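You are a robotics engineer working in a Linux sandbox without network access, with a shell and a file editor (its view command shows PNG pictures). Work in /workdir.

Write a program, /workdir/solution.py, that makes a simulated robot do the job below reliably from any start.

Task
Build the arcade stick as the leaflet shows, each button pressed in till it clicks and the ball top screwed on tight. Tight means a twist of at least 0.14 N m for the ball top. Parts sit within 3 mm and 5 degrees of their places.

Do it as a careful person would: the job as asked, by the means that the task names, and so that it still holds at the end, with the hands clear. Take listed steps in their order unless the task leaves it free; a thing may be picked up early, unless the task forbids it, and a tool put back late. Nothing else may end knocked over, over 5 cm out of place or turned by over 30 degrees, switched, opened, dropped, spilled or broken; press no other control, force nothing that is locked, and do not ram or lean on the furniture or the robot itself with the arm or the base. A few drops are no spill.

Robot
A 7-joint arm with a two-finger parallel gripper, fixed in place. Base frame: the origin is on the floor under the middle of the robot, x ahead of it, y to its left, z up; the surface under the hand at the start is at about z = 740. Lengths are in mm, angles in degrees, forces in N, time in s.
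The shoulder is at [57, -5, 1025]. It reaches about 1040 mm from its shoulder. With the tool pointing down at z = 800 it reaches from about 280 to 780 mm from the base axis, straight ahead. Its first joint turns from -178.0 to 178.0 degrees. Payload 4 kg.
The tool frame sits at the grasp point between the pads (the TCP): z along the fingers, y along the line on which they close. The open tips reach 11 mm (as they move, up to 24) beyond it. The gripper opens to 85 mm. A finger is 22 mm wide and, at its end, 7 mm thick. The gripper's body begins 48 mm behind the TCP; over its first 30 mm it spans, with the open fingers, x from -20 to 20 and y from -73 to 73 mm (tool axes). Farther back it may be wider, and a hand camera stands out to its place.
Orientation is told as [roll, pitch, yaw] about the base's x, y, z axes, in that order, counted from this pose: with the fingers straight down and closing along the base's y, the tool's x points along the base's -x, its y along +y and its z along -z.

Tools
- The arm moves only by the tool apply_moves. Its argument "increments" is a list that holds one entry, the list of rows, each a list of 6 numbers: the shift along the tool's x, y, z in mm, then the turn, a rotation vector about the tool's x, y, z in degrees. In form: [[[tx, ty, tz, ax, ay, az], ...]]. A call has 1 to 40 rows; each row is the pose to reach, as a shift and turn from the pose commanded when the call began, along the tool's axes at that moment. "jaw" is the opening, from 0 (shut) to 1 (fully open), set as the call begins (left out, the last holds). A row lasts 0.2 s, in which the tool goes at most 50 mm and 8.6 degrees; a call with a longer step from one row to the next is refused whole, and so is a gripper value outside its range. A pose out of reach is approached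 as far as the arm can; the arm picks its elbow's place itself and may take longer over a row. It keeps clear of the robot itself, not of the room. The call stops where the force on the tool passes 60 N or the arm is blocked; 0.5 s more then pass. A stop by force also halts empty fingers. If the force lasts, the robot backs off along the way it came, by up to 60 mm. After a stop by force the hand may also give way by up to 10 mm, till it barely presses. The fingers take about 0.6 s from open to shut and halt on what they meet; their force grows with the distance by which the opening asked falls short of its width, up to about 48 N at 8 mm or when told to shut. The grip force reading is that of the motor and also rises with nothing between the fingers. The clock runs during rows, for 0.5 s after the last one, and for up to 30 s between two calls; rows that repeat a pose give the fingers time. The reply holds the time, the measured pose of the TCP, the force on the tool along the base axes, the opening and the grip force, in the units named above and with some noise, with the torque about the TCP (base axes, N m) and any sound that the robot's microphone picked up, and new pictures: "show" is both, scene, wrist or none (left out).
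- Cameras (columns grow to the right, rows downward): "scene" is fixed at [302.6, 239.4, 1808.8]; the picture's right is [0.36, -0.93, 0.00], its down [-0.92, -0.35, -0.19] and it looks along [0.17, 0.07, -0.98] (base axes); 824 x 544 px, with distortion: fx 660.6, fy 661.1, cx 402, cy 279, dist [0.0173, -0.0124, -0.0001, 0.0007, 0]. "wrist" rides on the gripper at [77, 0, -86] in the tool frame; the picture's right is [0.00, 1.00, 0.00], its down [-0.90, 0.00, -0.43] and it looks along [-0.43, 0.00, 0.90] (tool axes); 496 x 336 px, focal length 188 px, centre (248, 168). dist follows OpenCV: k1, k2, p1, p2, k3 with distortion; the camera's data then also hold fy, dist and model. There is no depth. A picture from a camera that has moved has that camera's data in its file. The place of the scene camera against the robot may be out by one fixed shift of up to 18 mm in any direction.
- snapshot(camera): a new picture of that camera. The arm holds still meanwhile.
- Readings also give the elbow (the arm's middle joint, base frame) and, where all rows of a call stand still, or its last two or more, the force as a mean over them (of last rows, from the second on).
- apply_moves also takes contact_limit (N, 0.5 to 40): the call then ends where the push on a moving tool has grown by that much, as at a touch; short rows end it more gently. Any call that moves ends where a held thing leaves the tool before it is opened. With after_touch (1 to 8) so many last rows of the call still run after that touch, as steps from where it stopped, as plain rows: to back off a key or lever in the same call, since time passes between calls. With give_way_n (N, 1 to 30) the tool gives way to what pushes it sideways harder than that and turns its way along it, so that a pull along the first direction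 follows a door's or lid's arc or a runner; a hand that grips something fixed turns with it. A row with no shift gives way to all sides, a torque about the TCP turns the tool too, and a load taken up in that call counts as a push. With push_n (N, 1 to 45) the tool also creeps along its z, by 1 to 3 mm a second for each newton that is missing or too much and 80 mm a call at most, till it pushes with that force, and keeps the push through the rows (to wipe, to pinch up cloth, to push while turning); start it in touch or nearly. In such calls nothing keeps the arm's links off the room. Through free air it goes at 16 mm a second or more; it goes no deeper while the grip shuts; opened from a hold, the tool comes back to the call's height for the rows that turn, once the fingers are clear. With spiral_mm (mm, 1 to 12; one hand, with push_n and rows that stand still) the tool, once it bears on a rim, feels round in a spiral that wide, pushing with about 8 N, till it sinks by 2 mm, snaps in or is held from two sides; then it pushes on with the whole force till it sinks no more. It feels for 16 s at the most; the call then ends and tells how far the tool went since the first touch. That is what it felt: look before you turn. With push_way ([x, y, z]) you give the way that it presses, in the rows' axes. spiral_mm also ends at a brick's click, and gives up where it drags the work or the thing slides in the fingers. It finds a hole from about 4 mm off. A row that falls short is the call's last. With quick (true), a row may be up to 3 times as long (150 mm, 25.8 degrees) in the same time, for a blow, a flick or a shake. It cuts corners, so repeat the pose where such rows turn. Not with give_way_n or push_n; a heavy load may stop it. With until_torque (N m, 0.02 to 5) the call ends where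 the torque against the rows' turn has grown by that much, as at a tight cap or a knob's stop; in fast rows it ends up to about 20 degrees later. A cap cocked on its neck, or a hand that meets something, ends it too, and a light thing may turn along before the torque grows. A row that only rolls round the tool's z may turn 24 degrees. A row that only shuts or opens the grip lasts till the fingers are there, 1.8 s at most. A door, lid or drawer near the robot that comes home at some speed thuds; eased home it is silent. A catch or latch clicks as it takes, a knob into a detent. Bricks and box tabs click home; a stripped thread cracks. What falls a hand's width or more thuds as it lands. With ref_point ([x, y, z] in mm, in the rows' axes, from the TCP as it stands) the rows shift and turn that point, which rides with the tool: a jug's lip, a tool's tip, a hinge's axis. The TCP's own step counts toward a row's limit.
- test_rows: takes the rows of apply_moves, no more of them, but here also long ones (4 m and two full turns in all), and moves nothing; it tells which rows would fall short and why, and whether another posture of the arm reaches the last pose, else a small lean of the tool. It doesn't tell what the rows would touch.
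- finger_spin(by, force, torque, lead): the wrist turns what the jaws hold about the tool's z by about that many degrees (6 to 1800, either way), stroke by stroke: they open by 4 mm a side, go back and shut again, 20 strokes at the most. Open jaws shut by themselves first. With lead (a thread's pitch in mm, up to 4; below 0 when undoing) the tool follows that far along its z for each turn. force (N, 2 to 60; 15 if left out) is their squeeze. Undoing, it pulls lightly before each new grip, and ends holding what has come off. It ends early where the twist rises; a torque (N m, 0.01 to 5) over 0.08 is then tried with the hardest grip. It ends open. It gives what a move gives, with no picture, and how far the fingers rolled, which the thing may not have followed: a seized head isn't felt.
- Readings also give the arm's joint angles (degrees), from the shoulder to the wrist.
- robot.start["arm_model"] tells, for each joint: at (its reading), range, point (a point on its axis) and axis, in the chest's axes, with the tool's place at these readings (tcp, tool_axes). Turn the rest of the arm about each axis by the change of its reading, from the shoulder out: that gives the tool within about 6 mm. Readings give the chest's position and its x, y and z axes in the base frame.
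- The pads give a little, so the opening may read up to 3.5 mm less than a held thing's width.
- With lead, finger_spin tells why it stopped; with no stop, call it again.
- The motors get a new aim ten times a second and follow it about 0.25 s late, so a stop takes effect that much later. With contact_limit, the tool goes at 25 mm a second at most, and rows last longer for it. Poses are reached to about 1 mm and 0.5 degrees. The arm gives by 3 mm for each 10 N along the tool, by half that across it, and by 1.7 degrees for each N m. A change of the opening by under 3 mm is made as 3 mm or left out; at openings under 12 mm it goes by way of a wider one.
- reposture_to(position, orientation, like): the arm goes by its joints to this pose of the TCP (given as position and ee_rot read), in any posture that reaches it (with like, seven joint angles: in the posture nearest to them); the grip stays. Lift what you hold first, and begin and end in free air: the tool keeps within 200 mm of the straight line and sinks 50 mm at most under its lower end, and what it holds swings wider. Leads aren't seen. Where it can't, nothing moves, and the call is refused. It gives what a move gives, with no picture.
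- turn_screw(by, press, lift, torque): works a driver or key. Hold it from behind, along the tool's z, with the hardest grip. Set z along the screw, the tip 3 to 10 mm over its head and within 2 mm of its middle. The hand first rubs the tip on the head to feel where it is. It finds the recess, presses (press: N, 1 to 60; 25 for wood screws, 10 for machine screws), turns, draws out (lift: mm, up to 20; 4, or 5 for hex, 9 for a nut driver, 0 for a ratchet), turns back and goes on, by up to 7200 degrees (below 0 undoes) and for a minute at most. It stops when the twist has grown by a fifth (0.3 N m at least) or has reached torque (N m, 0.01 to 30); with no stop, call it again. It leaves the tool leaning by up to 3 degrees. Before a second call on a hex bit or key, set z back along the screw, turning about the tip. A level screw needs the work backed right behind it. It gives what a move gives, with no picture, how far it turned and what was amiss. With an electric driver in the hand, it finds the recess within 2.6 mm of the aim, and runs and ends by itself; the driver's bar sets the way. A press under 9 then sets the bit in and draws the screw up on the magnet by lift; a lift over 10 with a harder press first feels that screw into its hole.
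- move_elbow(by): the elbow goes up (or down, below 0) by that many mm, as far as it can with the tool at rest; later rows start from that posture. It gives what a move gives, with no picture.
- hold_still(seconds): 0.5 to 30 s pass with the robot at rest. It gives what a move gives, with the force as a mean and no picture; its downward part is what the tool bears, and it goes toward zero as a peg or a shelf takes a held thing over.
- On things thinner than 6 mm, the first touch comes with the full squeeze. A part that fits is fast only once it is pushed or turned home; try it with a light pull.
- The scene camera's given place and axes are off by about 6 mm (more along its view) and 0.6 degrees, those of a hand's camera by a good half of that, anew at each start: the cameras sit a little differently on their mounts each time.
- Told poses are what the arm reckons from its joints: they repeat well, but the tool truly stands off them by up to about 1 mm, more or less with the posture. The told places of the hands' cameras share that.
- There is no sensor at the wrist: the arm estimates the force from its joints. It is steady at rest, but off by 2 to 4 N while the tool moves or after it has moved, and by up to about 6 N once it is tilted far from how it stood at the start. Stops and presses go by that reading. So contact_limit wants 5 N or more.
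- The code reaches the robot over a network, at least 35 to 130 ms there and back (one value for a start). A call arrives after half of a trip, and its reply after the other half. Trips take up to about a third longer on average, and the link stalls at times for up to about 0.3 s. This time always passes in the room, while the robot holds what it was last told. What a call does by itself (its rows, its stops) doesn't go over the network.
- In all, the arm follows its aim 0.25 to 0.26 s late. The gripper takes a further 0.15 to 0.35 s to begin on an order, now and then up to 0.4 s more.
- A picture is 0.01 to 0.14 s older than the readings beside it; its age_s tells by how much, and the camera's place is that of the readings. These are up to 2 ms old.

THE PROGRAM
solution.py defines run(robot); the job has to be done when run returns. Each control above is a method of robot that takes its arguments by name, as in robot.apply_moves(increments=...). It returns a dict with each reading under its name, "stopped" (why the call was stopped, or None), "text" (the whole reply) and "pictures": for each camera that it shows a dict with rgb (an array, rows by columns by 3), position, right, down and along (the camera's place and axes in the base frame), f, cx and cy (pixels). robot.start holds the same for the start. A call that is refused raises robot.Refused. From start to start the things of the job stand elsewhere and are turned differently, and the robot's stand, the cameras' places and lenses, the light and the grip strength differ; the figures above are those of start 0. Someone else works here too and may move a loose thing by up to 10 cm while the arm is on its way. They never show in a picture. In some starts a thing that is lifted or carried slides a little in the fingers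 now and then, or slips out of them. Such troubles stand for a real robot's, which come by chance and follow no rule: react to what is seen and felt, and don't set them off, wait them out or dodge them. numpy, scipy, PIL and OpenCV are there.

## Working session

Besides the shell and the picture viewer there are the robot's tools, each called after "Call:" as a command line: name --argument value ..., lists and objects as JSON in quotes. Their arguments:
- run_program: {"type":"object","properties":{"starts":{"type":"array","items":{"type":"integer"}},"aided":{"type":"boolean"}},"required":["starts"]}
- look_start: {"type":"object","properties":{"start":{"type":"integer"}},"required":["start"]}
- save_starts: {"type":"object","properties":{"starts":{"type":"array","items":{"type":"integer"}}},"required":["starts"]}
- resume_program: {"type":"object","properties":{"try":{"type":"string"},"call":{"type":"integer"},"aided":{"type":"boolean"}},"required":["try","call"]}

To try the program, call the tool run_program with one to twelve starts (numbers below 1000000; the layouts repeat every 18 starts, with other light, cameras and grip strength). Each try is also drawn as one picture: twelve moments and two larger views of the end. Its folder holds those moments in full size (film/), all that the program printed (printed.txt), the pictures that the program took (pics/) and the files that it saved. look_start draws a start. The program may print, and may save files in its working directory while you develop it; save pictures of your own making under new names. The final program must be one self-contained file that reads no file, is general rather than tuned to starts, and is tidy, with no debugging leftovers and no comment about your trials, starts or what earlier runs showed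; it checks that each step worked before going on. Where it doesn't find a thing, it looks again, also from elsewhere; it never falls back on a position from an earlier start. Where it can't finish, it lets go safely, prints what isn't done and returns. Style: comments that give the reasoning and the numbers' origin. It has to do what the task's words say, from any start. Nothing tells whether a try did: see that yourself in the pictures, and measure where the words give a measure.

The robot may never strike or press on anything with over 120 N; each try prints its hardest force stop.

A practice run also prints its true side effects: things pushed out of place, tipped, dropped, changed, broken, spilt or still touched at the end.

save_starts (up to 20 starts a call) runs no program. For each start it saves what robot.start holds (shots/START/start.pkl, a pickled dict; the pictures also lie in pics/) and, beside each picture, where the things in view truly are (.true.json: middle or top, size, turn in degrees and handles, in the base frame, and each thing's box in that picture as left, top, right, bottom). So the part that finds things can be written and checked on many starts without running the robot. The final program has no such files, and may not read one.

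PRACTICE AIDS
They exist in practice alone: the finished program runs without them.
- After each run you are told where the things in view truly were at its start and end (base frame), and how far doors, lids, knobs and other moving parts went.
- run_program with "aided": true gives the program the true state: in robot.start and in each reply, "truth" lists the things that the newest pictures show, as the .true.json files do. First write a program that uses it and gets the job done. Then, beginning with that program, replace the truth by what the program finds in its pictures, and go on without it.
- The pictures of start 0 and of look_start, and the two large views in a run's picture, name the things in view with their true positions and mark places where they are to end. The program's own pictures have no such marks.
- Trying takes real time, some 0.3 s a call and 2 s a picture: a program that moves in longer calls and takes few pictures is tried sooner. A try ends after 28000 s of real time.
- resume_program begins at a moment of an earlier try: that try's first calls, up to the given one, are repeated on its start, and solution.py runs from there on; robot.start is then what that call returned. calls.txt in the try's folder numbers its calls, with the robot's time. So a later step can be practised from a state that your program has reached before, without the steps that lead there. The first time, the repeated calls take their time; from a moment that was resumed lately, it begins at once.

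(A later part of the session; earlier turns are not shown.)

```bash
cd /workdir && cat src/b_see.py
```

```text
# ---------------------------------------------------------------------------- seeing

FINGER_ROW = 185        # the fingers show in the hand picture from this row down


class View:
    """A picture with its camera. The mount is the camera's error: a shift and a turn."""

    def __init__(self, pictures, camera, mount=np.zeros(6)):
        picture = pictures[camera]
        self.rgb = picture['rgb'].astype(np.float32)
        self.size = np.array(self.rgb.shape[1::-1])
        self.finger_row = FINGER_ROW if camera == 'wrist' else self.size[1]
        self.burnt = (self.rgb.min(-1) - 246) / 200     # above 0 where overexposed to plain white
        left, _, right = np.linalg.svd(np.array([picture[k] for k in ('right', 'down', 'along')]).T)
        self.told = np.array(picture['position'], float), left @ right
        self.focal = np.array([picture['f'], picture.get('fy', picture['f'])])
        self.centre = np.array([picture['cx'], picture['cy']]) - 0.5
        self.barrel = picture.get('dist', [0.0])[0]
        self.remount(mount)
        log = np.log(cv2.GaussianBlur(self.rgb, (0, 0), 0.7) + 4)
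        self.tone = np.dstack([log[..., 0] - log[..., 1], log[..., 2] - log[..., 1], log[..., 1]])

    def remount(self, mount):
        origin, axes = self.told
        self.origin, self.axes = origin + axes @ mount[:3], axes @ turn(mount[3:6])

    def pixel(self, points):
        q = (points - self.origin) @ self.axes
        n = q[..., :2] / np.maximum(q[..., 2:], 1e-3)
        return n * (1 + self.barrel * np.minimum(norm(n), 1)[..., None] ** 2) * self.focal + self.centre

    def ray(self, pixels):
        n = (np.asarray(pixels, float) - self.centre) / self.focal
        n = n / (1 + self.barrel * norm(n)[..., None] ** 2)
        return unit(np.concatenate([n, np.ones_like(n[..., :1])], -1) @ self.axes.T)

    def on_plane(self, pixels, z):
        ray = self.ray(pixels)
        return self.origin + ray * (z - self.origin[2]) / np.minimum(ray[..., 2:], -1e-3)

    def shows(self, pixels):
        return ((pixels > 2) & (pixels < self.size - 3)).all(-1)

    def sample(self, image, points):
        """The image at a 2-D array of base-frame points; NaN outside the picture."""
        return cv2.remap(image, self.pixel(points).astype(np.float32), None, cv2.INTER_LINEAR,
                         borderValue=(np.nan,) * 3)

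    def balance(self, tint):
        """Counts colour and brightness from those of the table top."""
        self.tone[..., :2] -= tint
        table = (abs(self.tone[..., :2]) < 0.03).all(-1) & (self.rgb[..., 1] > 70)
        self.tone[..., 2] -= np.median(self.tone[table, 2]) if table.sum() > 500 else np.log(170)
        return self


def table_tint(views, case):
    """The commonest colour on the table round the case, as this camera shows it."""
    spots = np.stack([radius * circle(200) for radius in range(190, 420, 8)])
    spots = place(case, spots - CASE_HEIGHT * UP)
    tone = np.concatenate([view.sample(view.tone, spots).reshape(-1, 3) for view in views])
    tone = tone[(tone[:, 2] > np.log(75)) & (tone[:, 2] < np.log(238))]     # lit, but not burnt out
    # The top is beige under any lamp, which rules out the bluish panel.
    counts, a, b = np.histogram2d(tone[:, 0], tone[:, 1],
                                  [np.arange(-0.1, 0.2, 0.005), np.arange(-0.3, 0.04, 0.005)])
    i, j = np.unravel_index(ndimage.gaussian_filter(counts, 2).argmax(), counts.shape)
    return np.array([a[i], b[j]]) + 0.0025


def likeness(view, look):
    """An image that is above 0 where the picture shows this kind of surface.

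    Each bound lies about half-way to the colour next to it, so that 0 falls on the outline.
    """
    a, b, light = np.moveaxis(view.tone, -1, 0)
    if look in TINTS:
        tint = np.array(TINTS[look]) / norm(TINTS[look]) ** 2
        along, across = a * tint[0] + b * tint[1], abs(a * tint[1] - b * tint[0])
        bounds = [along - 0.38, 0.5 * along - across, light + 2.3]
    elif look == 'white':       # (-0.04, 0.11): bluer than the table, less so than the panel
        return np.maximum(np.min([b - 0.055, 0.165 - b, a + 0.085, 0.03 - a, light + 0.5], 0), view.burnt)
    elif look == 'washer':      # black, but with a sheen that can be as light as the table
        black = np.minimum(-0.9 - light, 0.35 - np.hypot(a, b)) / 4
        return np.maximum(np.min([b - 0.04, 0.03 - a, a + 0.2, 0.35 - light], 0), black)
    elif look == 'sleeve':      # black and narrow: judged against what lies round it
        round_it = cv2.morphologyEx(light, cv2.MORPH_CLOSE, np.ones((25, 25), np.uint8))
        bounds = [round_it - light - 0.6, 0.3 - np.hypot(a, b), 4 * (b - a + 0.16)]
    elif look == 'wood':        # (0.09, -0.10)
        bounds = [a - b - 0.1, 0.4 - a + b, a - 0.03, light + 0.7]
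    elif look == 'panel':       # (-0.10, 0.20)
        bounds = [b - a - 0.2, 0.5 - b + a, light + 0.8]
    else:                       # the table, shadows included
        bounds = [0.045 - abs(a), 0.055 - abs(b), light + 0.8, -view.burnt]
    return np.min(bounds, 0)


def patches(mask, least):
    """The pixels (column, row) of each connected patch of at least so many."""
    _, labels, stats, _ = cv2.connectedComponentsWithStats(mask.astype(np.uint8), connectivity=4)
    for label, (x, y, w, h, area) in enumerate(stats):
        if label and area >= least:
            yield np.argwhere(labels[y:y + h, x:x + w] == label)[:, ::-1] + (x, y)


def find_case(view, z):
    """The rough frame of the case from its holes, empty or with buttons in them, or None."""
    light = view.tone[..., 2]
    masks = [light < cv2.morphologyEx(light, cv2.MORPH_CLOSE, np.ones((45, 45), np.uint8)) - 0.75]
    masks[0] &= norm(view.tone[..., :2]) < 0.7
    masks += [likeness(view, colour) > 0.15 for colour in TINTS]
    spots = []
    for pixels in (p for mask in masks for p in patches(mask, 25) if len(p) < 2500):
        points = view.on_plane(pixels, z)[:, :2]
        least, most = 4 * np.sqrt(abs(np.linalg.eigvalsh(np.cov(points.T))))
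        if least > 14 and most < 42:
            spots.append(points.mean(0) @ [1, 1j])
    # As complex numbers, two spots taken for two holes give the turn by one division.
    spots, holes = np.array(spots), HOLES[:, :2] @ [1, 1j]
    best, gaps = 6.3, None      # most of the eleven holes have to agree
    for p, q, (i, j) in product(spots, spots, ((3, 6), (7, 10), (0, 2), (4, 6), (8, 10), (0, 8), (2, 10))):
        factor = (q - p) / (holes[j] - holes[i])
        if abs(abs(factor) - 1) < 0.07:
            gap = abs((p + factor * (holes - holes[i]))[:, None] - spots)
            score = np.maximum(1 - (gap.min(1) / 6) ** 2, 0).sum()
            if score > best:
                best, gaps = score, gap
    if gaps is None:
        return None
    met = gaps.min(1) < 6
    holes, spots = holes[met], spots[gaps.argmin(1)[met]]
    factor = np.exp(1j * np.angle(np.vdot(holes - holes.mean(), spots - spots.mean())))
    middle = spots.mean() - factor * holes.mean()
    return np.array([middle.real, middle.imag, z, np.degrees(np.angle(factor))])


def panel_marks(empty):
    """Points on the edges of the empty holes and the print, with normals from dark to light."""
    points = [HOLES[i] + HOLE_RADII[i] * circle(24) for i in empty]
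    normals = [circle(24) for _ in empty]
    corners = np.array([(29.0, -3.9, 0), (37.4, 0, 0), (29.0, 3.9, 0)])     # an arrow by the shaft
    sides = np.roll(corners, -1, 0) - corners
    for angle, share in product(range(0, 360, 45), (0.4, 0.6)):
        points.append((corners + share * sides) @ spin(angle).T + SHAFT - (0.3, 0.3, 0))
        normals.append(unit(np.cross(sides, UP)) @ spin(angle).T)
    points.append([(x, -74.3, 0) for x in range(-140, 141, 10)])            # the stripe's upper edge
    normals.append([(0, 1, 0)] * 29)
    return np.concatenate(points), np.concatenate(normals)


def find_edges(view, points, normals, span):
    """Where the picture gets lighter along each normal: pixels, their normals, and which hold."""
    pixels = view.pixel(points)
    along = unit(view.pixel(points + 0.1 * np.cross(UP, normals)) - pixels)
    across = np.c_[along[:, 1], -along[:, 0]]
    across *= np.sign(((view.pixel(points + 0.1 * normals) - pixels) * across).sum(1))[:, None]
    steps = np.arange(-span, span + 0.1, 0.25)
    lines = (pixels[:, None] + steps[:, None] * across[:, None]).astype(np.float32)
    # Blue is the channel in which the orange stripe is as dark as the holes.
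    profiles = cv2.remap(view.rgb[..., 2], lines, None, cv2.INTER_CUBIC, borderMode=cv2.BORDER_REPLICATE)
    slopes = 4 * ndimage.gaussian_filter1d(profiles, 2, axis=1, order=1, mode='nearest')
    peak = slopes[:, 1:-1].argmax(1) + 1
    before, top, after = (slopes[np.arange(len(peak)), peak + k] for k in (-1, 0, 1))
    between = 0.5 * (before - after) / np.minimum(before - 2 * top + after, -1e-6)
    return pixels + (steps[peak] + between / 4)[:, None] * across, across, (top > 8) & (abs(between) < 0.6)


def over_fingers(view, pixels, holding):
    """Which pixels of a picture neither the fingers nor a held part can cover."""
    beside = abs(pixels[:, 0] - view.centre[0]) > 32
    return view.shows(pixels) & (pixels[:, 1] < view.finger_row - 20 * (holding & ~beside))


def calibrate(views, cases, empty):
    """A camera's mount, the case's frame and the misfit in pixels, from views of the empty holes."""
    points, normals = (marks[:24 * len(empty)] for marks in panel_marks(empty))
    guess = np.r_[np.zeros(6), cases[0], 0.0]       # the last number: how much blur widens a hole

    def misses(x):
        # The given error of the mount keeps what the views can't tell from drifting.
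        found = [x[:3] / 6, x[3:6] / 0.6, [(x[8] - cases[0][2]) / 5]]
        for view, (pixels, across, good) in zip(views, edges):
            view.remount(x[:6])
            model = view.pixel(place(x[6:10], points + x[10] * normals))
            found.append(((model - pixels) * across).sum(1)[good])
        return np.concatenate(found)

    frames = cases
    for span in (4, 3, 2, 2):
        edges = []
        for view, frame in zip(views, frames):
            view.remount(guess[:6])
            rims = place(frame, points)
            pixels, across, good = find_edges(view, rims, normals @ spin(frame[3]).T, span)
            edges.append((pixels, across, good & over_fingers(view, view.pixel(rims), False)))
        guess = least_squares(misses, guess, loss='soft_l1', f_scale=0.3).x
        frames = [guess[6:10]] * len(views)
    return guess[:6], guess[6:10], np.median(abs(misses(guess)))


def anchor(view, case, empty):
    """Moves a scene view so that it has the case at this frame. Returns how surely: 0, 1 or 2."""
    seen = find_case(view, case[2])
    if seen is None or apart(seen[:3], case[:3]) > 40:
        return 0
    sure = False
    if len(empty) > 6:      # the holes' edges also tell the turn and the distance
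        _, fine, misfit = calibrate([view], [seen], empty)
        seen, sure = fine, misfit < 0.3
    view.origin, view.axes = place(case, local(seen, view.origin)), spin(case[3] - seen[3]) @ view.axes
    return 1 + sure


def dazzled(view, part):
    """Whether the ground round a white part is so overexposed that its outline is lost."""
    ground = part.at + np.array([radius * circle(24) for radius in (24, 30)])
    return part.look == 'white' and (view.sample(view.burnt, ground) > -0.03).mean() > 0.15


def track_case(view, case, empty, spot, holding):
    """The frame of the case, refined by the marks near a spot on it; None if they don't fit."""
    points, normals = panel_marks(empty)
    weights = 60 / (60 + apart(points, spot))
    guess = np.zeros(4)     # a shift, a turn about the spot, and how much blur widens the dark

    def frame(x):
        yaw = case[3] + x[2]
        return np.r_[place(case, spot) + (x[0], x[1], 0) - spin(yaw) @ spot, yaw]

    def marks(x):
        return place(frame(x), points + x[3] * normals)

    def misses(x):
        return ((view.pixel(marks(x)) - pixels) * across).sum(1)

    for span in (5, 3, 2):
        seen = over_fingers(view, view.pixel(marks(guess)), holding)
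        pixels, across, good = find_edges(view, marks(guess), normals @ spin(frame(guess)[3]).T, span)
        good &= seen
        guess = least_squares(lambda x: np.r_[(misses(x) * weights)[good], x / (10, 10, 2, 1)], guess,
                              loss='cauchy', f_scale=0.1 * span).x
    fitting = good & (abs(misses(guess)) < 0.8)
    near = seen & (apart(points, spot) < 40)
    # The marks at the spot itself have to fit, not only the like ones beside it.
    if fitting[near].sum() < max(10, 0.55 * near.sum()) or fitting.sum() < 0.5 * seen.sum():
        return None
    return frame(guess)


def sheet_template():
    """Sheet coordinates over the leaflet's lowest row of pictures, and 1 where that is dark."""
    grid = np.dstack(np.meshgrid(np.arange(-200, 201, 4.0), np.arange(2, 95, 4.0)))
    depth = [[max(cv2.pointPolygonTest(np.float32(shape), tuple(p), True) for shape in DARK_PRINTS)
              for p in row] for row in grid]
    return grid, np.clip(0.5 + np.float32(depth) / 4, 0, 1)


def find_leaflet(view, case, guess=None):
    """The leaflet's frame and how well it fits (up to 1), by its two dark pictures."""
    grid, dark = sheet_template()
    shade = cv2.GaussianBlur(-view.rgb.min(-1), (0, 0), 0.7)
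    if guess is None:
        # It stands on the table behind the case, facing the robot more or less.
        best = -1
        strip = np.dstack(np.meshgrid(np.arange(-600, 601, 4.0), grid[:, 0, 1]))
        for yaw, behind in product(azimuth(case) + np.arange(-48, 49, 4), range(90, 500, 8)):
            frame = np.r_[place(np.r_[case[:3], yaw], (behind, 0, -CASE_HEIGHT)), yaw]
            seen = np.nan_to_num(view.sample(shade, on_sheet(frame, strip)), nan=-128)
            scores = cv2.matchTemplate(seen, dark, cv2.TM_CCOEFF_NORMED)[0]
            if scores.max() > best:
                best, guess = scores.max(), np.r_[on_sheet(frame, (4 * scores.argmax() - 400, 0)), yaw]

    def misfit(x):
        seen = view.sample(shade, on_sheet(guess + (x[0], x[1], 0, x[2] / 3), grid))
        shown = np.isfinite(seen)
        return -np.corrcoef(seen[shown], dark[shown])[0, 1] if dark[shown].sum() > 300 else 1.0

    fit = minimize(misfit, np.zeros(3), method='Nelder-Mead',
                   options={'initial_simplex': np.r_[np.zeros((1, 3)), 8 * np.eye(3)], 'xatol': 0.1})
    return guess + (fit.x[0], fit.x[1], 0, fit.x[2] / 3), -fit.fun


def read_colours(view, leaflet):
    """The colours of the eight big buttons in the picture "from above"; None if unclear."""
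    dots = PLAN_MIDDLE + PLAN_SCALE * HOLES[3:, None, :2] + 2 * circle(8)[:, :2]
    scores = [np.median(view.sample(likeness(view, colour), on_sheet(leaflet, dots)), 1) for colour in TINTS]
    colours = [list(TINTS)[i] for i in np.argmax(scores, 0)]
    clear = np.max(scores, 0).min() > -0.1 and all(colours.count(colour) == 2 for colour in TINTS)
    return colours if clear else None


@dataclass(eq=False)
class Part:
    """A loose part. Its place is that of the spot where it is gripped."""
    look: str
    at: np.ndarray
    floor: float                    # the height of what it rests on
    outlines: list                  # (camera place, rays along its outline) for each view
    kind: str = None                # known once its shape has been fitted
    axis: np.ndarray = field(default_factory=UP.copy)
    propped: bool = False           # whether it may lean on something or sit in a hole
    on_peg: bool = False

    @property
    def shape(self):
        return SHAPES[self.kind or self.look]

    @property
    def handle(self):
        """Where along its axis it is taken, and its width there."""
        if self.kind in BUTTONS and self.axis[2] < -0.5:    # on its head: by the barrel's end
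            return -14.0, 2 * self.shape.rings[0, 0]
        return 0.0, self.shape.width

    @property
    def flat(self):
        return self.at[2] - self.floor < 4 and self.kind == 'washer' and not self.on_peg

    @property
    def seen_from(self):
        return norm(self.outlines[-1][0] - self.at)


def trace(view, image, pixels):
    """Rays along the outline of a patch, to a quarter of a pixel."""
    low, high = np.maximum(pixels.min(0) - 3, 0), pixels.max(0) + 4
    piece = image[low[1]:high[1], low[0]:high[0]].astype(np.float32)
    own = np.zeros(piece.shape, bool)
    own[tuple((pixels - low).T[::-1])] = True
    piece = np.where(own, abs(piece), -abs(piece))
    fine = np.argwhere(cv2.resize(piece, None, fx=4, fy=4) > 0)[:, ::-1]
    return view.ray(low + (cv2.convexHull(fine.astype(np.int32))[:, 0] - 1.5) / 4)


def outline_misses(part, shape, at, axis, widening):
    """How far the shape's outline passes the seen ones: a row of 32 directions for each view."""
    points = shape.points(axis, 36) + at
    if axis[2] > 0.5:       # what has sunk into a hole doesn't show
        points += np.maximum(part.floor - points[:, 2:], 0) * axis / axis[2]
    found = []
    for origin, rays in part.outlines:
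        frame = swing(UP, unit(rays.mean(0)))
        reach = [(q[:, :2] / q[:, 2:] @ circle(32)[:, :2].T).max(0)
                 for q in ((points - origin) @ frame, rays @ frame)]
        found.append((reach[0] - reach[1]) * norm(at - origin) + widening)
    return np.array(found)


def fit_outlines(part, shape, pose, start):
    """Fits pose(x), a place and an axis, to the outlines. Returns the misfit in mm and those."""
    def misses(x):      # the last number is the blur's widening, which has to stay small
        return np.r_[outline_misses(part, shape, *pose(x), x[-1]).ravel(), 3 * x[-1]]

    fit = least_squares(misses, [*start, 0], loss='soft_l1', f_scale=0.4, max_nfev=25)
    return np.sqrt(2 * fit.cost / len(fit.fun)), *pose(fit.x)


def fit_part(part):
    """Sets the part's kind, place and axis to those that explain its outlines best.

    Returns the misfit in mm and by how much the next best explanation is worse.
    """
    fits = []
    for kind in (k for k in SHAPES if LOOKS[k] == part.look):
        shape = SHAPES[kind]
        for tilt in shape.tilts[:1] if kind == 'ball' else shape.tilts:
            def resting(x):
                axis = spin(x[2]) @ turn((0, tilt, 0)) @ UP
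                return np.array([x[0], x[1], part.floor + shape.rest(axis)]), axis

            misfit, at, axis = min((fit_outlines(part, shape, resting, [*part.at[:2], way])
                                    for way in (range(0, 360, 90) if tilt % 180 else [0])), key=lambda f: f[0])
            # Parts mostly stand; lying ones have one more freedom, which flatters them.
            fits.append((misfit + 0.1 * (0 < tilt < 180), kind, at, axis))
    if part.propped and len(part.outlines) > 1 and min(fit[0] for fit in fits) > 0.5:
        for index, (_, kind, at, axis) in enumerate(fits):
            free = fit_outlines(part, SHAPES[kind], lambda x: (x[:3], turn(4 * x[3:6]) @ axis), [*at, 0, 0, 0])
            fits[index] = min(fits[index], (free[0] + 0.15, kind, *free[1:]), key=lambda f: f[0])
    fits.sort(key=lambda f: f[0])
    misfit, part.kind, part.at, part.axis = fits[0]
    rivals = [fit[0] for fit in fits if fit[1] != part.kind or angle_between(fit[3], part.axis) > 25]
    return misfit, min(rivals, default=np.inf) - misfit


def place_by_cap(view, part):
    """Where a standing button is, by the sides and far edge of its flange: its barrel may not show."""
    cap = view.on_plane(view.pixel(view.origin + 100 * part.outlines[-1][1]), part.at[2] + 1)
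    away = unit((part.at - view.origin) * (1, 1, 0))
    side = np.cross(UP, away)
    radius = np.ptp(cap @ side) / 2
    return ((cap @ side).max() - radius) * side + ((cap @ away).max() - radius) * away + part.at[2] * UP


def spoilt_view(part):
    """The number of a view whose outline glare or something behind has spoilt, or None."""
    errors = outline_misses(part, part.shape, part.at, part.axis, 0).std(1)
    return errors.argmax() if errors.max() > max(0.7, 1.8 * errors.min()) else None


def find_thread(view, ball):
    """The direction from the ball's middle to its threaded hole and how clearly it shows."""
    red = cv2.GaussianBlur(view.rgb[..., 0], (0, 0), 0.8)
    size = norm(view.pixel(ball + 6 * view.axes[:, 0]) - view.pixel(ball))     # the hole is 6 mm wide
    disc = cv2.getStructuringElement(cv2.MORPH_ELLIPSE, (2 * int(size) + 1,) * 2)
    darkness = 1 - red / cv2.morphologyEx(red, cv2.MORPH_CLOSE, disc)
    facing = unit(view.origin - ball)
    slants = np.radians(np.arange(0, 72, 2))[:, None, None]
    ways = (np.sin(slants) * circle(120) + np.cos(slants) * UP) @ swing(UP, facing).T
    seen = np.nan_to_num(view.sample(darkness, ball + 16.5 * ways))
    weights = np.maximum(seen - 0.6 * seen.max(), 0) * np.sin(slants[..., 0] + 0.02)
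    way = unit((ways * weights[..., None]).sum((0, 1)))
    return way, seen.max()


def shows_button(view, case, hole, kind):
    """Whether a picture shows this colour right over the hole and not round it."""
    flange = SHAPES[kind].width / 2
    rings = [HOLES[hole] + 3 * UP + radius * circle(24) for radius in (0.7 * flange, flange + 3.5)]
    (inside, outside), (_, burnt) = (view.sample(image, place(case, rings)) > 0
                                     for image in (likeness(view, kind), view.burnt))
    return inside.mean() > 0.8 and (outside & ~burnt).mean() < 0.4


def sleeve_width(view, case):
    """How wide the black on the shaft is, in a slanting view that has the panel behind it."""
    foot = place(case, SHAFT)
    side = unit(np.cross(foot - view.origin, UP))
    across = np.arange(-11, 11.1, 0.5)[:, None] * side
    blue = view.sample(view.rgb[..., 2], foot + np.array([across + z * UP for z in range(19, 24)]))
    return 22.5 * (blue < 0.5 * np.percentile(blue, 85)).mean()


def washer_share(view, case):
    """How much of the place of the washer's rim looks unlike the panel round it."""
    rings = [SHAFT + 2 * UP + radius * circle(48) for radius in (16, 23)]
    rim, panel = view.sample(view.tone, place(case, rings))
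    a, b, light = (rim - np.median(panel, 0)).T
    return ((abs(light) > 0.3) | (a - b > 0.12)).mean()
```

```bash
cd /workdir && cat src/c_world.py
```

```text
# ---------------------------------------------------------------------------- the table

def box_distance(points, half):
    """Distance to a box that has its top at the origin and goes down without end."""
    beyond = np.concatenate([abs(points[..., :2]) - half, points[..., 2:]], -1)
    return norm(np.maximum(beyond, 0)) + np.minimum(beyond.max(-1), 0)


class World:
    """What has been seen on the table so far."""
    CELLS = np.dstack([*np.mgrid[-900:1100:10, -1000:1000:10], np.zeros((200, 200))])

    def __init__(self, case):
        self.case = case
        self.table = case[2] - CASE_HEIGHT
        self.leaflet = None
        self.block = None       # the wooden block on whose middle peg the washer lies
        self.parts = []
        self.filled = {}        # hole -> kind of the button in it
        self.wanted = set(LOOKS.values())
        self.dropped = set(TINTS)       # the looks that are also sought on the panel
        self.votes = np.zeros(self.CELLS.shape[:2])     # above 0 where mostly seen as table top
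        self.top = np.float32(case[:2] + 200 * circle(8)[:, :2])        # the outline of the top

    @property
    def empty(self):
        return [hole for hole in range(len(HOLES)) if hole not in self.filled]

    def inside(self, point):
        """How far a point lies inside the table top, as far as that has been seen."""
        return cv2.pointPolygonTest(self.top, tuple(point[:2].tolist()), True)

    def floor(self, point):
        """The height of the panel or the table under a point."""
        return self.case[2] if (abs(local(self.case, point)[:2]) < CASE_HALF).all() else self.table

    def expect(self, kind, at):
        """Lists a part that has left the fingers here; any sighting of it will replace that."""
        self.parts.append(Part(LOOKS[kind], at, self.floor(at), [(at + 2000 * UP, None)], kind))

    def forget(self, spot, within):
        self.parts = [part for part in self.parts if apart(part.at, spot) > within]

    def leaflet_distance(self, points):
        if self.leaflet is None:
            return np.full(points.shape[:-1], np.inf)
        x, y, z = np.moveaxis(local(self.leaflet, points), -1, 0)
        c, s = np.cos(np.radians(SHEET_LEAN)), np.sin(np.radians(SHEET_LEAN))
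        # The stand is about 200 deep; 8 mm are kept for the error of the fit.
        return np.max([z * s - x * c, abs(y) - SHEET_HALF, z - SHEET_LENGTH * c, x - 200], 0) - 8

    def clearance(self, points, ignoring=None):
        """The least distance from the points to anything that stands on the table, or to it."""
        gaps = [points[:, 2] - self.table, self.leaflet_distance(points),
                box_distance(local(self.case, points), CASE_HALF)]
        posts = [(*place(self.case, SHAFT + STUD_TOP * UP), 7)]
        posts += [(*place(self.case, HOLES[i] + SEATED_TOP * UP), HOLE_RADII[i]) for i in self.filled]
        posts += [(*part.at[:2], part.at[2] + part.shape.rest(-part.axis),
                   part.shape.width / 2 + 2 + 8 * norm(part.axis[:2]))
                  for part in self.parts if part is not ignoring]
        if self.block is not None:
            gaps.append(box_distance(local(self.block, points), (90, 30)))
            posts += [(*place(self.block, (x, 0, 13)), 5) for x in (-60, 60)]
        posts = np.array(posts)
        low = points[points[:, 2] < posts[:, 2].max() + 40, None]
        if len(low):
            beside, above = apart(low, posts[:, :3]) - posts[:, 3], low[..., 2] - posts[:, 2]
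            gaps.append(np.where((beside > 0) & (above > 0), np.hypot(beside, above), np.maximum(beside, above)))
        return min(gap.min() for gap in gaps)

    def sightings(self, view, opening):
        """The loose parts in a picture. The opening is None for the scene camera."""
        grounds = {look: likeness(view, look) > 0 for look in ('table', 'wood', 'panel')}
        grounds['table'] |= view.burnt > -0.05
        for look in sorted(self.wanted):
            image, shape = likeness(view, look), SHAPES[look]
            seated = [HOLES[hole] for hole, kind in self.filled.items() if kind == look]
            for hole in seated:     # a dropped part may touch one of its own colour
                outline = place(self.case, hole + (shape.points(UP, 24) + 2 * UP).clip((-99, -99, 0)) * 1.08)
                cv2.fillConvexPoly(image, cv2.convexHull(view.pixel(outline).round().astype(np.int32)), -0.05)
            mask = ndimage.binary_opening(image > 0, np.ones((3, 3)))
            for pixels in patches(mask, 15):
                if len(pixels) > 8000 or not view.shows(pixels).all():
                    continue
                if opening is not None:     # a patch that may be, or touch, a finger
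                    aside = abs(pixels[:, 0] - view.centre[0]) > 1.39 * (opening / 2 - 2)
                    if (aside & (pixels[:, 1] >= FINGER_ROW)).any():
                        continue
                middle = pixels.mean(0)
                rim = cv2.convexHull(pixels.astype(np.int32))[:, 0] - middle
                ways = circle(24)[:, :2]
                ring = ways * ((rim @ ways.T).max(0) + 3)[:, None] + middle
                ring = tuple(np.clip(ring.round().astype(int), 0, view.size - 1).T[::-1])
                share = {ground: where[ring].mean() for ground, where in grounds.items()}
                hollow = not mask[tuple(middle.round().astype(int)[::-1])]
                half_height = np.ptp(shape.rings[:, 1]) / 2
                on_panel = local(self.case, view.on_plane(middle, self.case[2] + half_height / 2))
                on_peg = look == 'washer' and (share['wood'] > 0.3 or self.block is not None and apart(
                    view.on_plane(middle, self.table + PEG_SEAT), self.block[:3]) < 25)
                if (abs(on_panel[:2]) < CASE_HALF).all():
                    fixed = [*HOLES, SHAFT] if look in ('sleeve', 'washer') else seated
                    if look not in self.dropped or any(apart(spot, on_panel) < 13 for spot in fixed):
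                        continue
                    floor, ground, on_peg = self.case[2], share['panel'] + share['table'] + (look in TINTS), False
                elif on_peg:
                    floor, ground, hollow = self.table + PEG_SEAT, 1, True
                else:
                    floor, ground = self.table, share['table'] + min(share['wood'], 0.25) + 0.3 * (look in TINTS)
                # The middle of a standing part's outline is about half its height up.
                at = view.on_plane(middle, floor + half_height)
                reach = norm(at - view.origin)
                area = len(pixels) * (reach / view.focal[0]) ** 2 * (view.ray(middle) @ view.axes[:, 2]) ** 3
                if look == 'sleeve':        # shadows and seams are thinner and less black
                    stout = 4 * np.sqrt(np.linalg.eigvalsh(np.cov(pixels.T))[0]) * reach / view.focal[0]
                    if stout < 10 or np.percentile(view.tone[pixels[:, 1], pixels[:, 0], 2], 20) > -1.0:
                        continue
                sight = np.linspace(view.origin, at, 60)
                if (ground > 0.45 and shape.area[0] < area < shape.area[1]
                        and (look in TINTS or hollow == (look == 'washer'))
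                        and 230 < apart(at, SHOULDER) < 980 and apart(at, self.case[:3]) < 700
                        and self.leaflet_distance(sight).min() > -8):
                    at[2] = floor + shape.rest(UP)
                    yield Part(look, at, floor, [(view.origin, trace(view, image, pixels))],
                               propped=floor > self.table or share['wood'] > 0.1, on_peg=on_peg)

    def note_furniture(self, view, bare):
        """Updates the outline of the table top and the place of the block."""
        cells = self.CELLS + self.table * UP
        seen = view.sample(bare, cells)
        steep = apart(cells, view.origin) < 2.2 * (view.origin[2] - self.table)
        self.votes += steep * ((seen > 0) - 0.4 * ((seen < 0) & (view.sample(view.burnt, cells) < -0.05)))
        # Light spots on the floor are small, or don't reach as far as the case.
        pieces = [self.CELLS[p[:, 1], p[:, 0]]
                  for p in patches(ndimage.binary_opening(self.votes > 0, np.ones((3, 3))), 150)]
        pieces = [piece for piece in pieces if apart(piece, self.case[:3]).min() < 260]
        if pieces:
            self.top = cv2.convexHull(np.float32(np.concatenate(pieces)[:, :2]))
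        for pixels in patches(likeness(view, 'wood') > 0, 400):
            middle, sides, yaw = cv2.minAreaRect(np.float32(view.on_plane(pixels, self.table + 12)[:, :2]))
            if abs(max(sides) - 183) < 15 and abs(min(sides) - 63) < 15:
                self.block = np.array([*middle, self.table + 12, yaw + 90 * (sides[1] > sides[0])])

    def note(self, view, opening=None):
        """Adds what a picture shows, and returns the parts that it shows."""
        bare = likeness(view, 'table')
        bare[view.finger_row:] = np.maximum(bare[view.finger_row:], 0)      # the fingers are no evidence
        self.note_furniture(view, bare)
        seen = list(self.sightings(view, opening))
        for part in seen:
            # The scene camera's places are out by up to 30 mm.
            known = [old for old in self.parts if apart(old.at, part.at)
                     < (35 if old.look == part.look and max(old.seen_from, part.seen_from) > 500 else 22)]
            # Of two sightings of one part, the nearer one is kept.
            if not any(old.look == part.look and old.seen_from < part.seen_from for old in known):
                self.parts = [old for old in self.parts if old not in known] + [part]
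        if opening is not None:     # a part is gone if a near view shows bare table all round its place
            self.parts = [part for part in self.parts if apart(part.at, view.origin) > 200 or not (
                view.sample(bare, part.at + np.array([5 * circle(8), 12 * circle(8)])) > 0).all()]
        return seen

    def clear_spots(self, part):
        """Places for setting a part down, well inside the table and the arm's reach, best first."""
        cells = self.CELLS[abs(apart(self.CELLS, SHOULDER) - 530) < 120][::3] + self.table * UP
        cells = cells[[self.inside(cell) > 65 for cell in cells]]
        others = np.array([p.at for p in self.parts if p is not part] + [place(self.case, SHAFT)])
        room = [apart(cells[:, None], others).min(1) - 18, self.leaflet_distance(cells) - 30,
                box_distance(local(self.case, cells + CASE_HEIGHT * UP), CASE_HALF) - 20]
        if self.block is not None:
            room.append(box_distance(local(self.block, cells), (90, 30)))
        score = np.minimum(np.min(room, 0), 90) - 0.06 * apart(cells, part.at) \
            - 0.1 * abs(apart(cells, SHOULDER) - 530)
        return cells[np.argsort(-score)]
```

```bash
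cd /workdir && cat src/d_arm.py
```

```text
# ---------------------------------------------------------------------------- the arm

# Link lengths from robot.start["arm_model"]; the shoulder lies on the first joint's axis.
SHOULDER = np.array([60.0, 0.0, 1025.0])
UPPER_ARM, FOREARM, HAND = 420.8, 314.3, 309.5
POINTING_DOWN = np.diag([-1.0, 1.0, -1.0])
FULL_OPENING = 85.0
HALF_FINGER = 11.0


def azimuth(point):
    return heading(point[:2] - SHOULDER[:2])


def tool_axes(point, twist=0.0, lean=0.0):
    """Fingers down, the camera outward turned by the twist, the tips leaning toward the camera."""
    return spin(azimuth(point) + 180 + twist) @ POINTING_DOWN @ turn((0, lean, 0))


def fingertip(opening):
    """How far the tips reach past the TCP: they swing on links 57.5 mm long."""
    return np.sqrt(57.5 ** 2 - (opening / 2 - 5.5) ** 2) - 32.1


def hand_points(opening):
    """Points that fill out the hand, in the tool frame."""
    half, tip = opening / 2, fingertip(opening)
    boxes = [((-11, 11), (half, half + 7), (tip - 16, tip), 8),             # a fingertip
             ((-11, 11), (half, half + 12), (tip - 36, tip - 24), 8),
             ((-20, 20), (half, half + 14), (tip - 50, tip - 40), 14),      # its links
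             ((-13, 13), (half + 14, half + 32), (tip - 58, tip - 46), 14),
             ((-20, 20), (0, min(half + 45, 73)), (-78, -50), 15),          # the body
             ((-58, 40), (0, 30), (-125, -75), 20),
             ((62, 102), (0, 16), (-118, -80), 16),                         # the camera
             ((-46, 70), (0, 47), (-200, -140), 30),                        # the wrist
             ((-46, 46), (0, 46), (-330, -230), 46)]
    points = np.array([p for *sides, step in boxes for p in product(
        *(np.linspace(a, b, int(np.ceil((b - a) / step)) + 1) for a, b in sides))])
    return np.r_[points, points * (1, -1, 1)]


def strain(pose):
    """How awkward a pose is with the elbow up: 0 at best, infinite where it can't be held."""
    at, axes = pose
    wrist = at - HAND * axes[:, 2] - SHOULDER
    reach = norm(wrist)
    if not 262 < reach < 726:       # the elbow's stop, and 9 mm short of a straight arm
        return np.inf
    slope = np.arccos(wrist[2] / reach) + np.arccos((reach ** 2 + FOREARM ** 2 - UPPER_ARM ** 2) / (2 * reach * FOREARM))
    forearm, below = (np.sin(a) * unit(wrist * (1, 1, 0)) + np.cos(a) * UP for a in (slope, slope + np.pi / 2))
    bend = angle_between(forearm, axes[:, 2])
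    roll = angle_between(np.cross(axes[:, 2], forearm), axes[:, 1])
    # Joint 6 ends at 117 degrees and joint 7 at 175. The hand has to stay bent down from the
    # forearm: passing through a straight wrist makes joints 5 and 7 whirl.
    if not 22 < bend < 112 or roll > 145 or below @ axes[:, 2] < 0.2:
        return np.inf
    return (roll / 110) ** 2 + (max(reach - 705, 0) / 12) ** 2


def posture(pose):
    """A pose as six numbers between which the arm can move without winding up its wrist."""
    at, axes = pose
    turned = spin(-azimuth(at) - 180) @ axes @ POINTING_DOWN
    lean = swing(UP, turned[:, 2])
    return np.r_[at, heading((lean.T @ turned)[:, 0]), turn_vector(lean)[:2]]


def route(start, goal, stride):
    """Poses along the straight line to the goal, each within one row of the one before."""
    first, last = posture(start), posture(goal)
    count = max(1, int(np.ceil(norm(goal[0] - start[0]) / stride)))
    while True:
        poses = [(x[:3], spin(azimuth(x) + 180) @ turn((*x[4:], 0)) @ spin(x[3]) @ POINTING_DOWN)
                 for x in np.linspace(first, last, count + 1)]
        widest = max(norm(turn_vector(a[1].T @ b[1])) for a, b in zip(poses, poses[1:]))
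        if widest < 8.3:            # a row may turn by 8.6 degrees
            return poses[1:]
        count = max(count + 1, int(count * widest / 8.3))


class Arm:
    """The robot's calls, in terms of poses in the base frame."""

    def __init__(self, robot):
        self.robot = robot
        self.grip = None        # the opening at which the fingers hold a part
        self.clicked = False
        self.take(robot.start)

    @property
    def pose(self):
        return self.aim, self.axes

    @property
    def flipped(self):
        """Whether the wrist has gone over to its other way of holding a pose."""
        return self.reply['joint angles'][5] < 0 or abs(self.reply['joint angles'][4]) > 130

    def take(self, reply, aim=None):
        self.reply = reply
        self.at = np.array(reply['position'], float)
        # Rows count from the pose last commanded, about which the readings scatter by 0.3 mm.
        self.aim = self.at if aim is None or norm(self.at - aim) > 2 else aim + (self.at - aim) / 5
        self.axes = Rotation.from_euler('xyz', reply['ee_rot'], degrees=True).as_matrix() @ POINTING_DOWN
        self.opening = reply['gripper_width']
        self.clicked |= any(word in str(reply.get('heard')) for word in ('snap', 'click'))
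        if self.grip is not None and self.opening < self.grip - 7:
            self.grip = None
            raise Mishap('the part slipped out of the fingers')
        return reply

    def follow(self, poses, opening=None, show=None, in_free_air=False, **options):
        """Runs through the poses. Returns whether a touch, where one was asked for, ended it."""
        if opening is not None:
            options['jaw'] = float(min(opening / FULL_OPENING, 1))
        while poses:
            # Leaning swings the elbow out sideways, so it is put back up every 30 degrees.
            if in_free_air and abs(self.reply['joint angles'][2]) > 25:
                self.take(self.robot.move_elbow(by=250), self.aim)
            catching_up = route(self.pose, poses[0], 45)[:-1]
            if len(catching_up) > 2:
                raise Mishap('the arm fell short of a pose')
            poses = catching_up + poses
            # Twenty rows turn by less than half a circle, so their rotation vectors stay in line.
            leans = [angle_between(axes[:, 2], self.axes[:, 2]) for _, axes in poses[:20]]
            count = next((i for i, lean in enumerate(leans) if lean > 35), 20)
            batch, poses = poses[:count], poses[count:]
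            rows = [np.r_[(at - self.aim) @ self.axes, turn_vector(self.axes.T @ axes)] for at, axes in batch]
            if show and not poses:
                options['show'] = show
            reply = self.robot.apply_moves(increments=[np.array(rows).tolist()], **options)
            self.take(reply, None if reply['stopped'] or 'push_n' in options else batch[-1][0])
            if reply['stopped']:
                if 'contact_limit' in options or 'push_n' in options:
                    return True
                raise Mishap(f'the arm was stopped: {reply["stopped"]}')
        return False

    def go(self, pose, stride=35, **options):
        return self.follow(route(self.pose, pose, stride), **options)

    def rise(self, by):
        self.go((self.aim + by * UP, self.axes), 20)

    def stay(self, rows, **options):
        return self.follow([self.pose] * rows, **options)

    def feel(self, pose, limit=7):
        """Goes slowly toward a pose; returns whether it met something on the way."""
        return self.go(pose, 3, contact_limit=limit)

    def push(self, force, **options):
        self.stay(4, push_n=force, push_way=(-UP @ self.axes).tolist(), **options)

    def open(self, opening):
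        self.grip = None
        self.stay(4, opening=opening)

    def reposture(self, point):
        """Brings the elbow up and the wrist to the middle of its range, as strain() assumes."""
        angle = float(azimuth(point))
        self.take(self.robot.reposture_to(position=point.tolist(), orientation=[0, 0, angle - 180],
                                          like=[angle, 30, 0, 80, 0, 70, 0]))
```

```bash
cd /workdir && sed -n 1,360p src/e_job.py
```

```text
# ---------------------------------------------------------------------------- the job

TWISTS = range(-135, 136, 15)
ATTEMPTS = 6
BALL_TORQUE = 0.2       # 0.14 N m are asked for; the rest allows for the noise of the reading


@dataclass
class Held:
    """A part in the fingers: its gripping place and its axis in the tool frame."""
    kind: str
    at: np.ndarray
    axis: np.ndarray

    def poses(self, target, up=None):
        """Hand poses that bring the part to the target with its axis, or the given way, up."""
        axes = swing(self.axis if up is None else up, UP)
        return [(target - spin(yaw) @ axes @ self.at, spin(yaw) @ axes) for yaw in range(0, 360, 15)]

    def resting(self, spot, up):
        """Hand poses in which the part touches the table at this spot."""
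        poses = self.poses(spot + SHAPES[self.kind].rest(swing(up, UP) @ self.axis) * UP, up)
        # One that lies with its top toward the robot could not be raised: the wrist doesn't bend up.
        return [pose for pose in poses if pose[1] @ self.axis @ spin(azimuth(spot))[:, 0] > -0.4]


class Job:
    def __init__(self, robot):
        self.robot = robot
        self.arm = Arm(robot)
        self.world = None
        self.held = None
        self.mount = np.zeros(6)
        self.tints = {}
        self.misgrips = []      # hand poses at which a grip has failed
        self.ball = None        # the ball's place and axis when it was last known

    # ---- planning and travelling

    def body(self, opening):
        """The points of the hand and of what it holds, in the tool frame."""
        points = hand_points(opening)
        if self.held:
            points = np.r_[points, SHAPES[self.held.kind].points(self.held.axis, 12) + self.held.at]
        return points

    def best(self, poses, points, ignoring=None, room=12):
        """The cost of the easiest of the poses that leaves the points room, and that pose."""
        least, choice = np.inf, None
        for cost, pose in sorted(((strain(pose), pose) for pose in poses), key=lambda pair: pair[0]):
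            if cost < least:
                gap = self.world.clearance(points @ pose[1].T + pose[0], ignoring)
                cost += (max(room - gap, 0) / 4) ** 2 + 25 * max(3 - gap, 0) if gap > -1 else np.inf
                if cost < least:
                    least, choice = cost, pose
        return least, choice

    def travel(self, goal, opening=None, show=None):
        """Goes up, across and down to a pose, no higher than it has to."""
        if self.arm.flipped:
            self.go_home()
        points = self.body(max(self.arm.opening, opening or 0))
        ends = (self.arm.pose, goal)
        needed = min(15, *(self.world.clearance(points @ axes.T + at) - 1 for at, axes in ends))
        for height in self.world.table + np.arange(30, 360, 10):
            up, over = ((np.r_[at[:2], max(at[2], height)], axes) for at, axes in ends)
            across = route(up, over, 35)
            if all(self.world.clearance(points @ axes.T + at) > max(needed, 6)
                   for at, axes in route(up, over, 12)):
                break
        # A repeated row at each corner keeps the arm from cutting it.
        poses = route(self.arm.pose, up, 25) + [up] if up[0][2] > self.arm.at[2] else []
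        poses += across + [over] + (route(over, goal, 25) if over[0][2] > goal[0][2] else [])
        self.arm.follow(poses + [goal], opening, show, in_free_air=True)
        if norm(goal[0] - self.arm.at) > 15 or norm(turn_vector(goal[1].T @ self.arm.axes)) > 6:
            raise Mishap('the arm fell short of a pose')

    def go_home(self):
        """Draws the hand up and back from the leaflet, and sets the joints to their usual posture."""
        home = SHOULDER + spin(azimuth(self.arm.at)) @ (430, 0, -25)
        self.arm.rise(60)
        with suppress(Mishap):      # with a joint at its end it gets only part of the way
            self.arm.go((home, self.arm.axes))
        self.arm.reposture(home)

    def view(self):
        view = View(self.arm.reply['pictures'], 'wrist', self.mount)
        return view.balance(self.tints['wrist']) if self.tints else view

    def vantage(self, target, distance, twists=TWISTS, lean=0):
        """A pose with the target that far beyond the TCP, leaning outward as much as need be."""
        points = hand_points(FULL_OPENING)
        outward = np.cross(spin(azimuth(target))[:, 0], UP)
        for extra, farther in sorted(product(range(0, 56, 8), range(0, 161, 20)), key=lambda e: e[0] + e[1] / 3):
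            turns = [turn(extra * outward) @ tool_axes(target, twist, lean) for twist in twists]
            cost, pose = self.best([(target - (distance + farther) * axes[:, 2], axes) for axes in turns],
                                   points, room=22)
            if cost < 4:
                return pose
        return None

    def look_at(self, target, distance, twists=TWISTS, lean=0):
        """A hand picture of a place; None if the arm can't get there."""
        pose = self.vantage(target, distance, twists, lean)
        if pose is None:
            return None
        self.travel(pose, FULL_OPENING, 'wrist')
        return self.view()

    # ---- finding the case and the leaflet

    def scene(self, reply=None):
        """A scene picture, moved so that the case stands where the hand camera has it."""
        view = View((reply or self.robot.snapshot(camera='scene'))['pictures'], 'scene')
        if 'scene' not in self.tints:
            self.tints['scene'] = table_tint([view], self.world.case)
        view.sure = anchor(view.balance(self.tints['scene']), self.world.case, self.world.empty) == 2
        return view

    def first_sight_of_case(self):
        pictures, angle = self.robot.start['pictures'], azimuth(self.arm.at)
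        for offset in (0, 45, -45, 90, -90, None):
            for camera in ('wrist', 'scene'):
                case = find_case(View(pictures, camera), TABLE_GUESS + CASE_HEIGHT)
                if case is not None:
                    return case
            if offset is not None:      # the arm may hide it from one camera and miss it with the other
                self.arm.reposture(SHOULDER + spin(angle + offset) @ (430, 0, 30))
                self.arm.stay(2, show='both')
                pictures = self.arm.reply['pictures']
        raise Unfinished('the case is nowhere to be seen')

    def calibrate(self):
        """Finds the case and the error of the hand camera's mount."""
        self.world = World(self.first_sight_of_case())
        self.arm.reposture(SHOULDER + spin(azimuth(self.world.case)) @ (430, 0, -25))
        for _ in range(3):
            views, cases = [], []
            # Twists tell the camera's sideways error from the case's place, leans its height.
            for twist, lean, spot in ((0, 25, (20, 0)), (-70, 0, (10, 0)), (0, -12, (45, 15)),
                                      (70, 0, (45, 15)), (0, 0, (-10, 0))):
                target = place(self.world.case, (*spot, 0))
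                view = self.look_at(target - 30 * tool_axes(target, twist)[:, 0], 85, [twist], lean)
                case = view and find_case(view, self.world.case[2])
                if case is not None:
                    views.append(view)
                    cases.append(case)
                    self.world.case = case
            if len(views) >= 4:
                mount, case, misfit = calibrate(views, cases, self.world.empty)
                if misfit < 0.4:        # a good fit leaves some 0.15 pixels
                    self.mount, self.world = mount, World(case)
                    self.tints['wrist'] = table_tint(views, case)
                    return [view.balance(self.tints['wrist']) for view in views]
        raise Unfinished('the hand camera could not be calibrated on the case')

    def find_case_again(self):
        """Finds the case anew when it is not where it was."""
        for distance, twist in ((170, 0), (240, 60), (240, -60)):
            pose = self.vantage(self.world.case[:3], distance, [twist])
            if pose is not None:
                self.travel(pose, show='wrist')
                case = find_case(self.view(), self.world.case[2])
                if case is None:
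                    case = find_case(self.scene(), self.world.case[2])
                if case is not None:
                    self.world.case = case
                    return
        raise Mishap('the case is not to be seen')

    def read_leaflet(self):
        """Finds the leaflet, which the hand has to keep clear of, and reads the colours from it."""
        middle = self.world.case[:3]
        for side in (None, None, 0, -25, 25):
            if side is None:
                first = 'scene' not in self.tints
                view = self.scene(self.robot.start if first else None)
            else:
                view = self.look_at(SHOULDER + spin(side) @ (middle - SHOULDER), 260, [0], 30)
            leaflet, fit = find_leaflet(view, self.world.case) if view else (None, 0)
            if fit < 0.7:
                continue
            self.world.leaflet = leaflet
            view = self.look_at(on_sheet(leaflet, (30, 45)), 170, [-15, 0, 15], 32)
            leaflet, fit = find_leaflet(view, self.world.case, leaflet) if view else (None, 0)
            if fit > 0.7:
                self.world.leaflet = leaflet
                colours = read_colours(view, leaflet)
                if colours:
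                    return colours
        raise Unfinished('the leaflet could not be read')

    # ---- finding a part

    def search(self):
        """Looks over the table bit by bit: with the scene camera, then from the hand."""
        self.world.note(self.scene())
        yield
        angles = azimuth(self.world.case) + np.array([-54, -36, -18, 0, 18, 36, 54])
        stations = [SHOULDER * (1, 1, 0) + spin(angle) @ (reach, 0, self.world.table)
                    for angle in angles for reach in (400, 580, 760)]
        while stations:
            stations.sort(key=lambda station: apart(station, self.arm.at))
            station = stations.pop(0)
            view = self.world.inside(station) > -20 and self.look_at(station, 170, [-30, 0, 30])
            if view:
                self.world.note(view, self.arm.opening)
                if len(stations) % 7 == 6:      # the arm now hides another part of the table
                    self.world.note(self.scene())
                yield

    def seen_near(self, view, part, within):
        """The nearest sighting in a hand picture that may be this part, or None."""
        seen = [other for other in self.world.note(view, self.arm.opening)
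                if other.look == part.look and apart(other.at, part.at) < within]
        return min(seen, key=lambda other: apart(other.at, part.at), default=None)

    def examine_from_above(self, rough):
        """Measures a white button with the scene camera, with the arm out of the way of it and the case."""
        middle = azimuth(self.world.case)
        side = 1 if azimuth(rough.at) < middle else -1
        for angle in (45, 65, -70):
            self.look_at(SHOULDER + spin(middle + side * angle) @ (420, 0, self.world.table - SHOULDER[2]), 200, [0])
            view = self.scene()
            if view.sure:
                part = min((part for part in self.world.sightings(view, None)
                            if part.look == rough.look and apart(part.at, rough.at) < 35),
                           key=lambda part: apart(part.at, rough.at), default=None)
                if part is not None:
                    part.kind, part.at = part.look, place_by_cap(view, part)
                    return part
        return None

    def examine(self, rough):
        """Looks at a sighting from close by, and slantwise from more sides if it is in doubt."""
        part, twists = None, TWISTS
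        for views in range(4):
            view = self.look_at((part or rough).at, 70, twists, -20 * (views % 2))
            if view is None:
                break
            if dazzled(view, rough):
                part, misfit = self.examine_from_above(rough), 0
                break
            twist = posture(self.arm.pose)[3]
            twists = [other for other in twists if abs(other - twist) > 40]
            seen = self.seen_near(view, part or rough, 25 if part else 35)
            if seen is None:
                # Only a black part is apt to merge with what is behind it.
                if part is None and (rough.look in BUTTONS or views):
                    break
                continue
            seen.outlines = (part.outlines if part else []) + seen.outlines
            part = seen
            misfit, lead = fit_part(part)
            if spoilt_view(part) is not None:
                del part.outlines[spoilt_view(part)]
                misfit, lead = fit_part(part)
            if misfit < 0.55 and lead > 0.2 and (part.axis[2] > 0.9 or len(part.outlines) > 1):
                break
        self.world.forget(rough.at, 0)
        self.world.forget((part or rough).at, 18)
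        if part is None or misfit > 1.3:
            return None
        self.world.parts.append(part)
        return part

    def locate(self, kind):
        """A part of this kind, freshly measured."""
        search, tried = self.search(), []
        while True:
            hopefuls = [part for part in self.world.parts
                        if part.look == LOOKS[kind] and part.kind in (kind, None)
                        and self.world.inside(part.at) > 15     # dark gaps along its edge look like parts
                        and sum(apart(part.at, spot) < 15 for spot in tried) < 2]
            if not hopefuls:
                if next(search, 'over') == 'over':
                    raise Mishap(f'no {kind} part is to be seen')
                continue
            rough = min(hopefuls, key=lambda part: (part.kind is None, apart(part.at, self.world.case[:3])))
            tried.append(rough.at)
            part = self.examine(rough)
            if part and part.kind == kind:
                return part

    def ball_axis(self, ball):
        """Which way the ball's top points: away from its hole, or up if no side shows one."""
        if self.ball is not None and apart(ball.at, self.ball[0]) < 14:
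            # Since it was last known it can only have rolled, by as much as it has moved.
            axis = turn(np.degrees(np.cross(UP, ball.at - self.ball[0]) / 17.5)) @ self.ball[1]
            return UP if angle_between(axis, UP) < 22 else axis
        found = []
        for twist in (-135, -45, 45, 135):
            view = self.look_at(ball.at + 30 * tool_axes(ball.at, twist)[:, 0], 45,
                                [twist, twist * 5 / 6, twist * 2 / 3])
            if view:
                way, clarity = find_thread(view, ball.at)
                if clarity > 0.3:
                    found.append(way * clarity * (way @ unit(view.origin - ball.at)) ** 2)
        return -unit(np.sum(found, 0)) if found else UP

    # ---- gripping and setting down

    def grip_for(self, part, axes):
        """How the part would sit in a hand turned this way, with the tips clear of the ground."""
        (offset, width), slant, steep = part.handle, abs(axes[2, 0]), -axes[2, 2]
        room = part.at[2] - part.floor + 9 * part.on_peg - 2.5
        if offset:      # there the flange counts as the ground
            room = -offset - 3.5
        # A low part is taken by the lower corner of a leaning finger.
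        aside = np.clip(HALF_FINGER - (room - 3 * steep) / slant, 0, 9 if part.flat else 6) if slant > 0.1 else 0
        bite = np.clip((room - (HALF_FINGER - aside) * slant) / steep, 0.7, part.shape.bite)
        at = np.array([-np.sign(axes[2, 0]) * aside, 0, fingertip(width) - bite])
        return Held(part.kind, at - offset * part.axis @ axes, part.axis @ axes)

    def plan_grip(self, part, turns, then):
        """The hand's axes that are best for gripping the part and for what is then done with it."""
        wide, narrow = (hand_points(part.shape.width + extra) for extra in (14, 6))
        least, choice = np.inf, None
        for axes in sorted(turns, key=lambda axes: axes[2, 2]):
            held = self.grip_for(part, axes)
            pose, later = (part.at - axes @ held.at, axes), then(held, axes)
            cost = sum((angle_between(turned[:, 2], -UP) / 35) ** 2 for turned in (axes, later[0][1]))
            cost += 30 * sum(apart(at, pose[0]) < 20 and norm(turn_vector(other.T @ axes)) < 25
                             for at, other in self.misgrips)
            if cost < least and strain((pose[0] + 45 * UP, axes)) < np.inf:
                cost += self.best([pose], wide, part)[0]
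                if cost < least:
                    cost += self.best(later, narrow, part)[0]
                    if cost < least:
                        least, choice = cost, axes
        return choice

    def look_again(self, part):
        """Corrects the part's place by the picture just taken, in case it has been moved."""
        view = self.view()
        if dazzled(view, part):
            return
        seen = self.seen_near(view, part, 20)
        if seen is None:
            if part in self.world.parts and (part.kind not in BUTTONS or part.axis[2] < 0.9):
                return      # glare or a dark background may hide it; bare table would have shown
            self.world.forget(part.at, 0)
            raise Mishap(f'the {part.kind} part is no longer where it was')
        misfit, at, _ = fit_outlines(seen, part.shape, lambda x: (np.r_[x[:2], part.at[2]], part.axis), part.at[:2])
        if apart(at, part.at) > (4 if misfit < 0.7 else 8):
            self.world.forget(part.at, 22)
            self.world.parts.append(seen)
            raise Mishap(f'the {part.kind} part has moved')
        if misfit < 0.7:
            part.at = at

    def close_on(self, part, axes):
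        held, width = self.grip_for(part, axes), part.handle[1]
        self.travel((part.at - axes @ held.at + 45 * UP, axes), 70, 'wrist')
        self.look_again(part)
        goal = part.at - axes @ held.at
        self.misgrips.append((goal, axes))
        self.arm.go((goal + 35 * UP, axes), 3, opening=part.shape.width + 14)
        self.arm.feel((goal - 4 * part.flat * UP, axes), 9)
        if self.arm.at[2] > goal[2] + 2.5 + 2 * part.flat:
```

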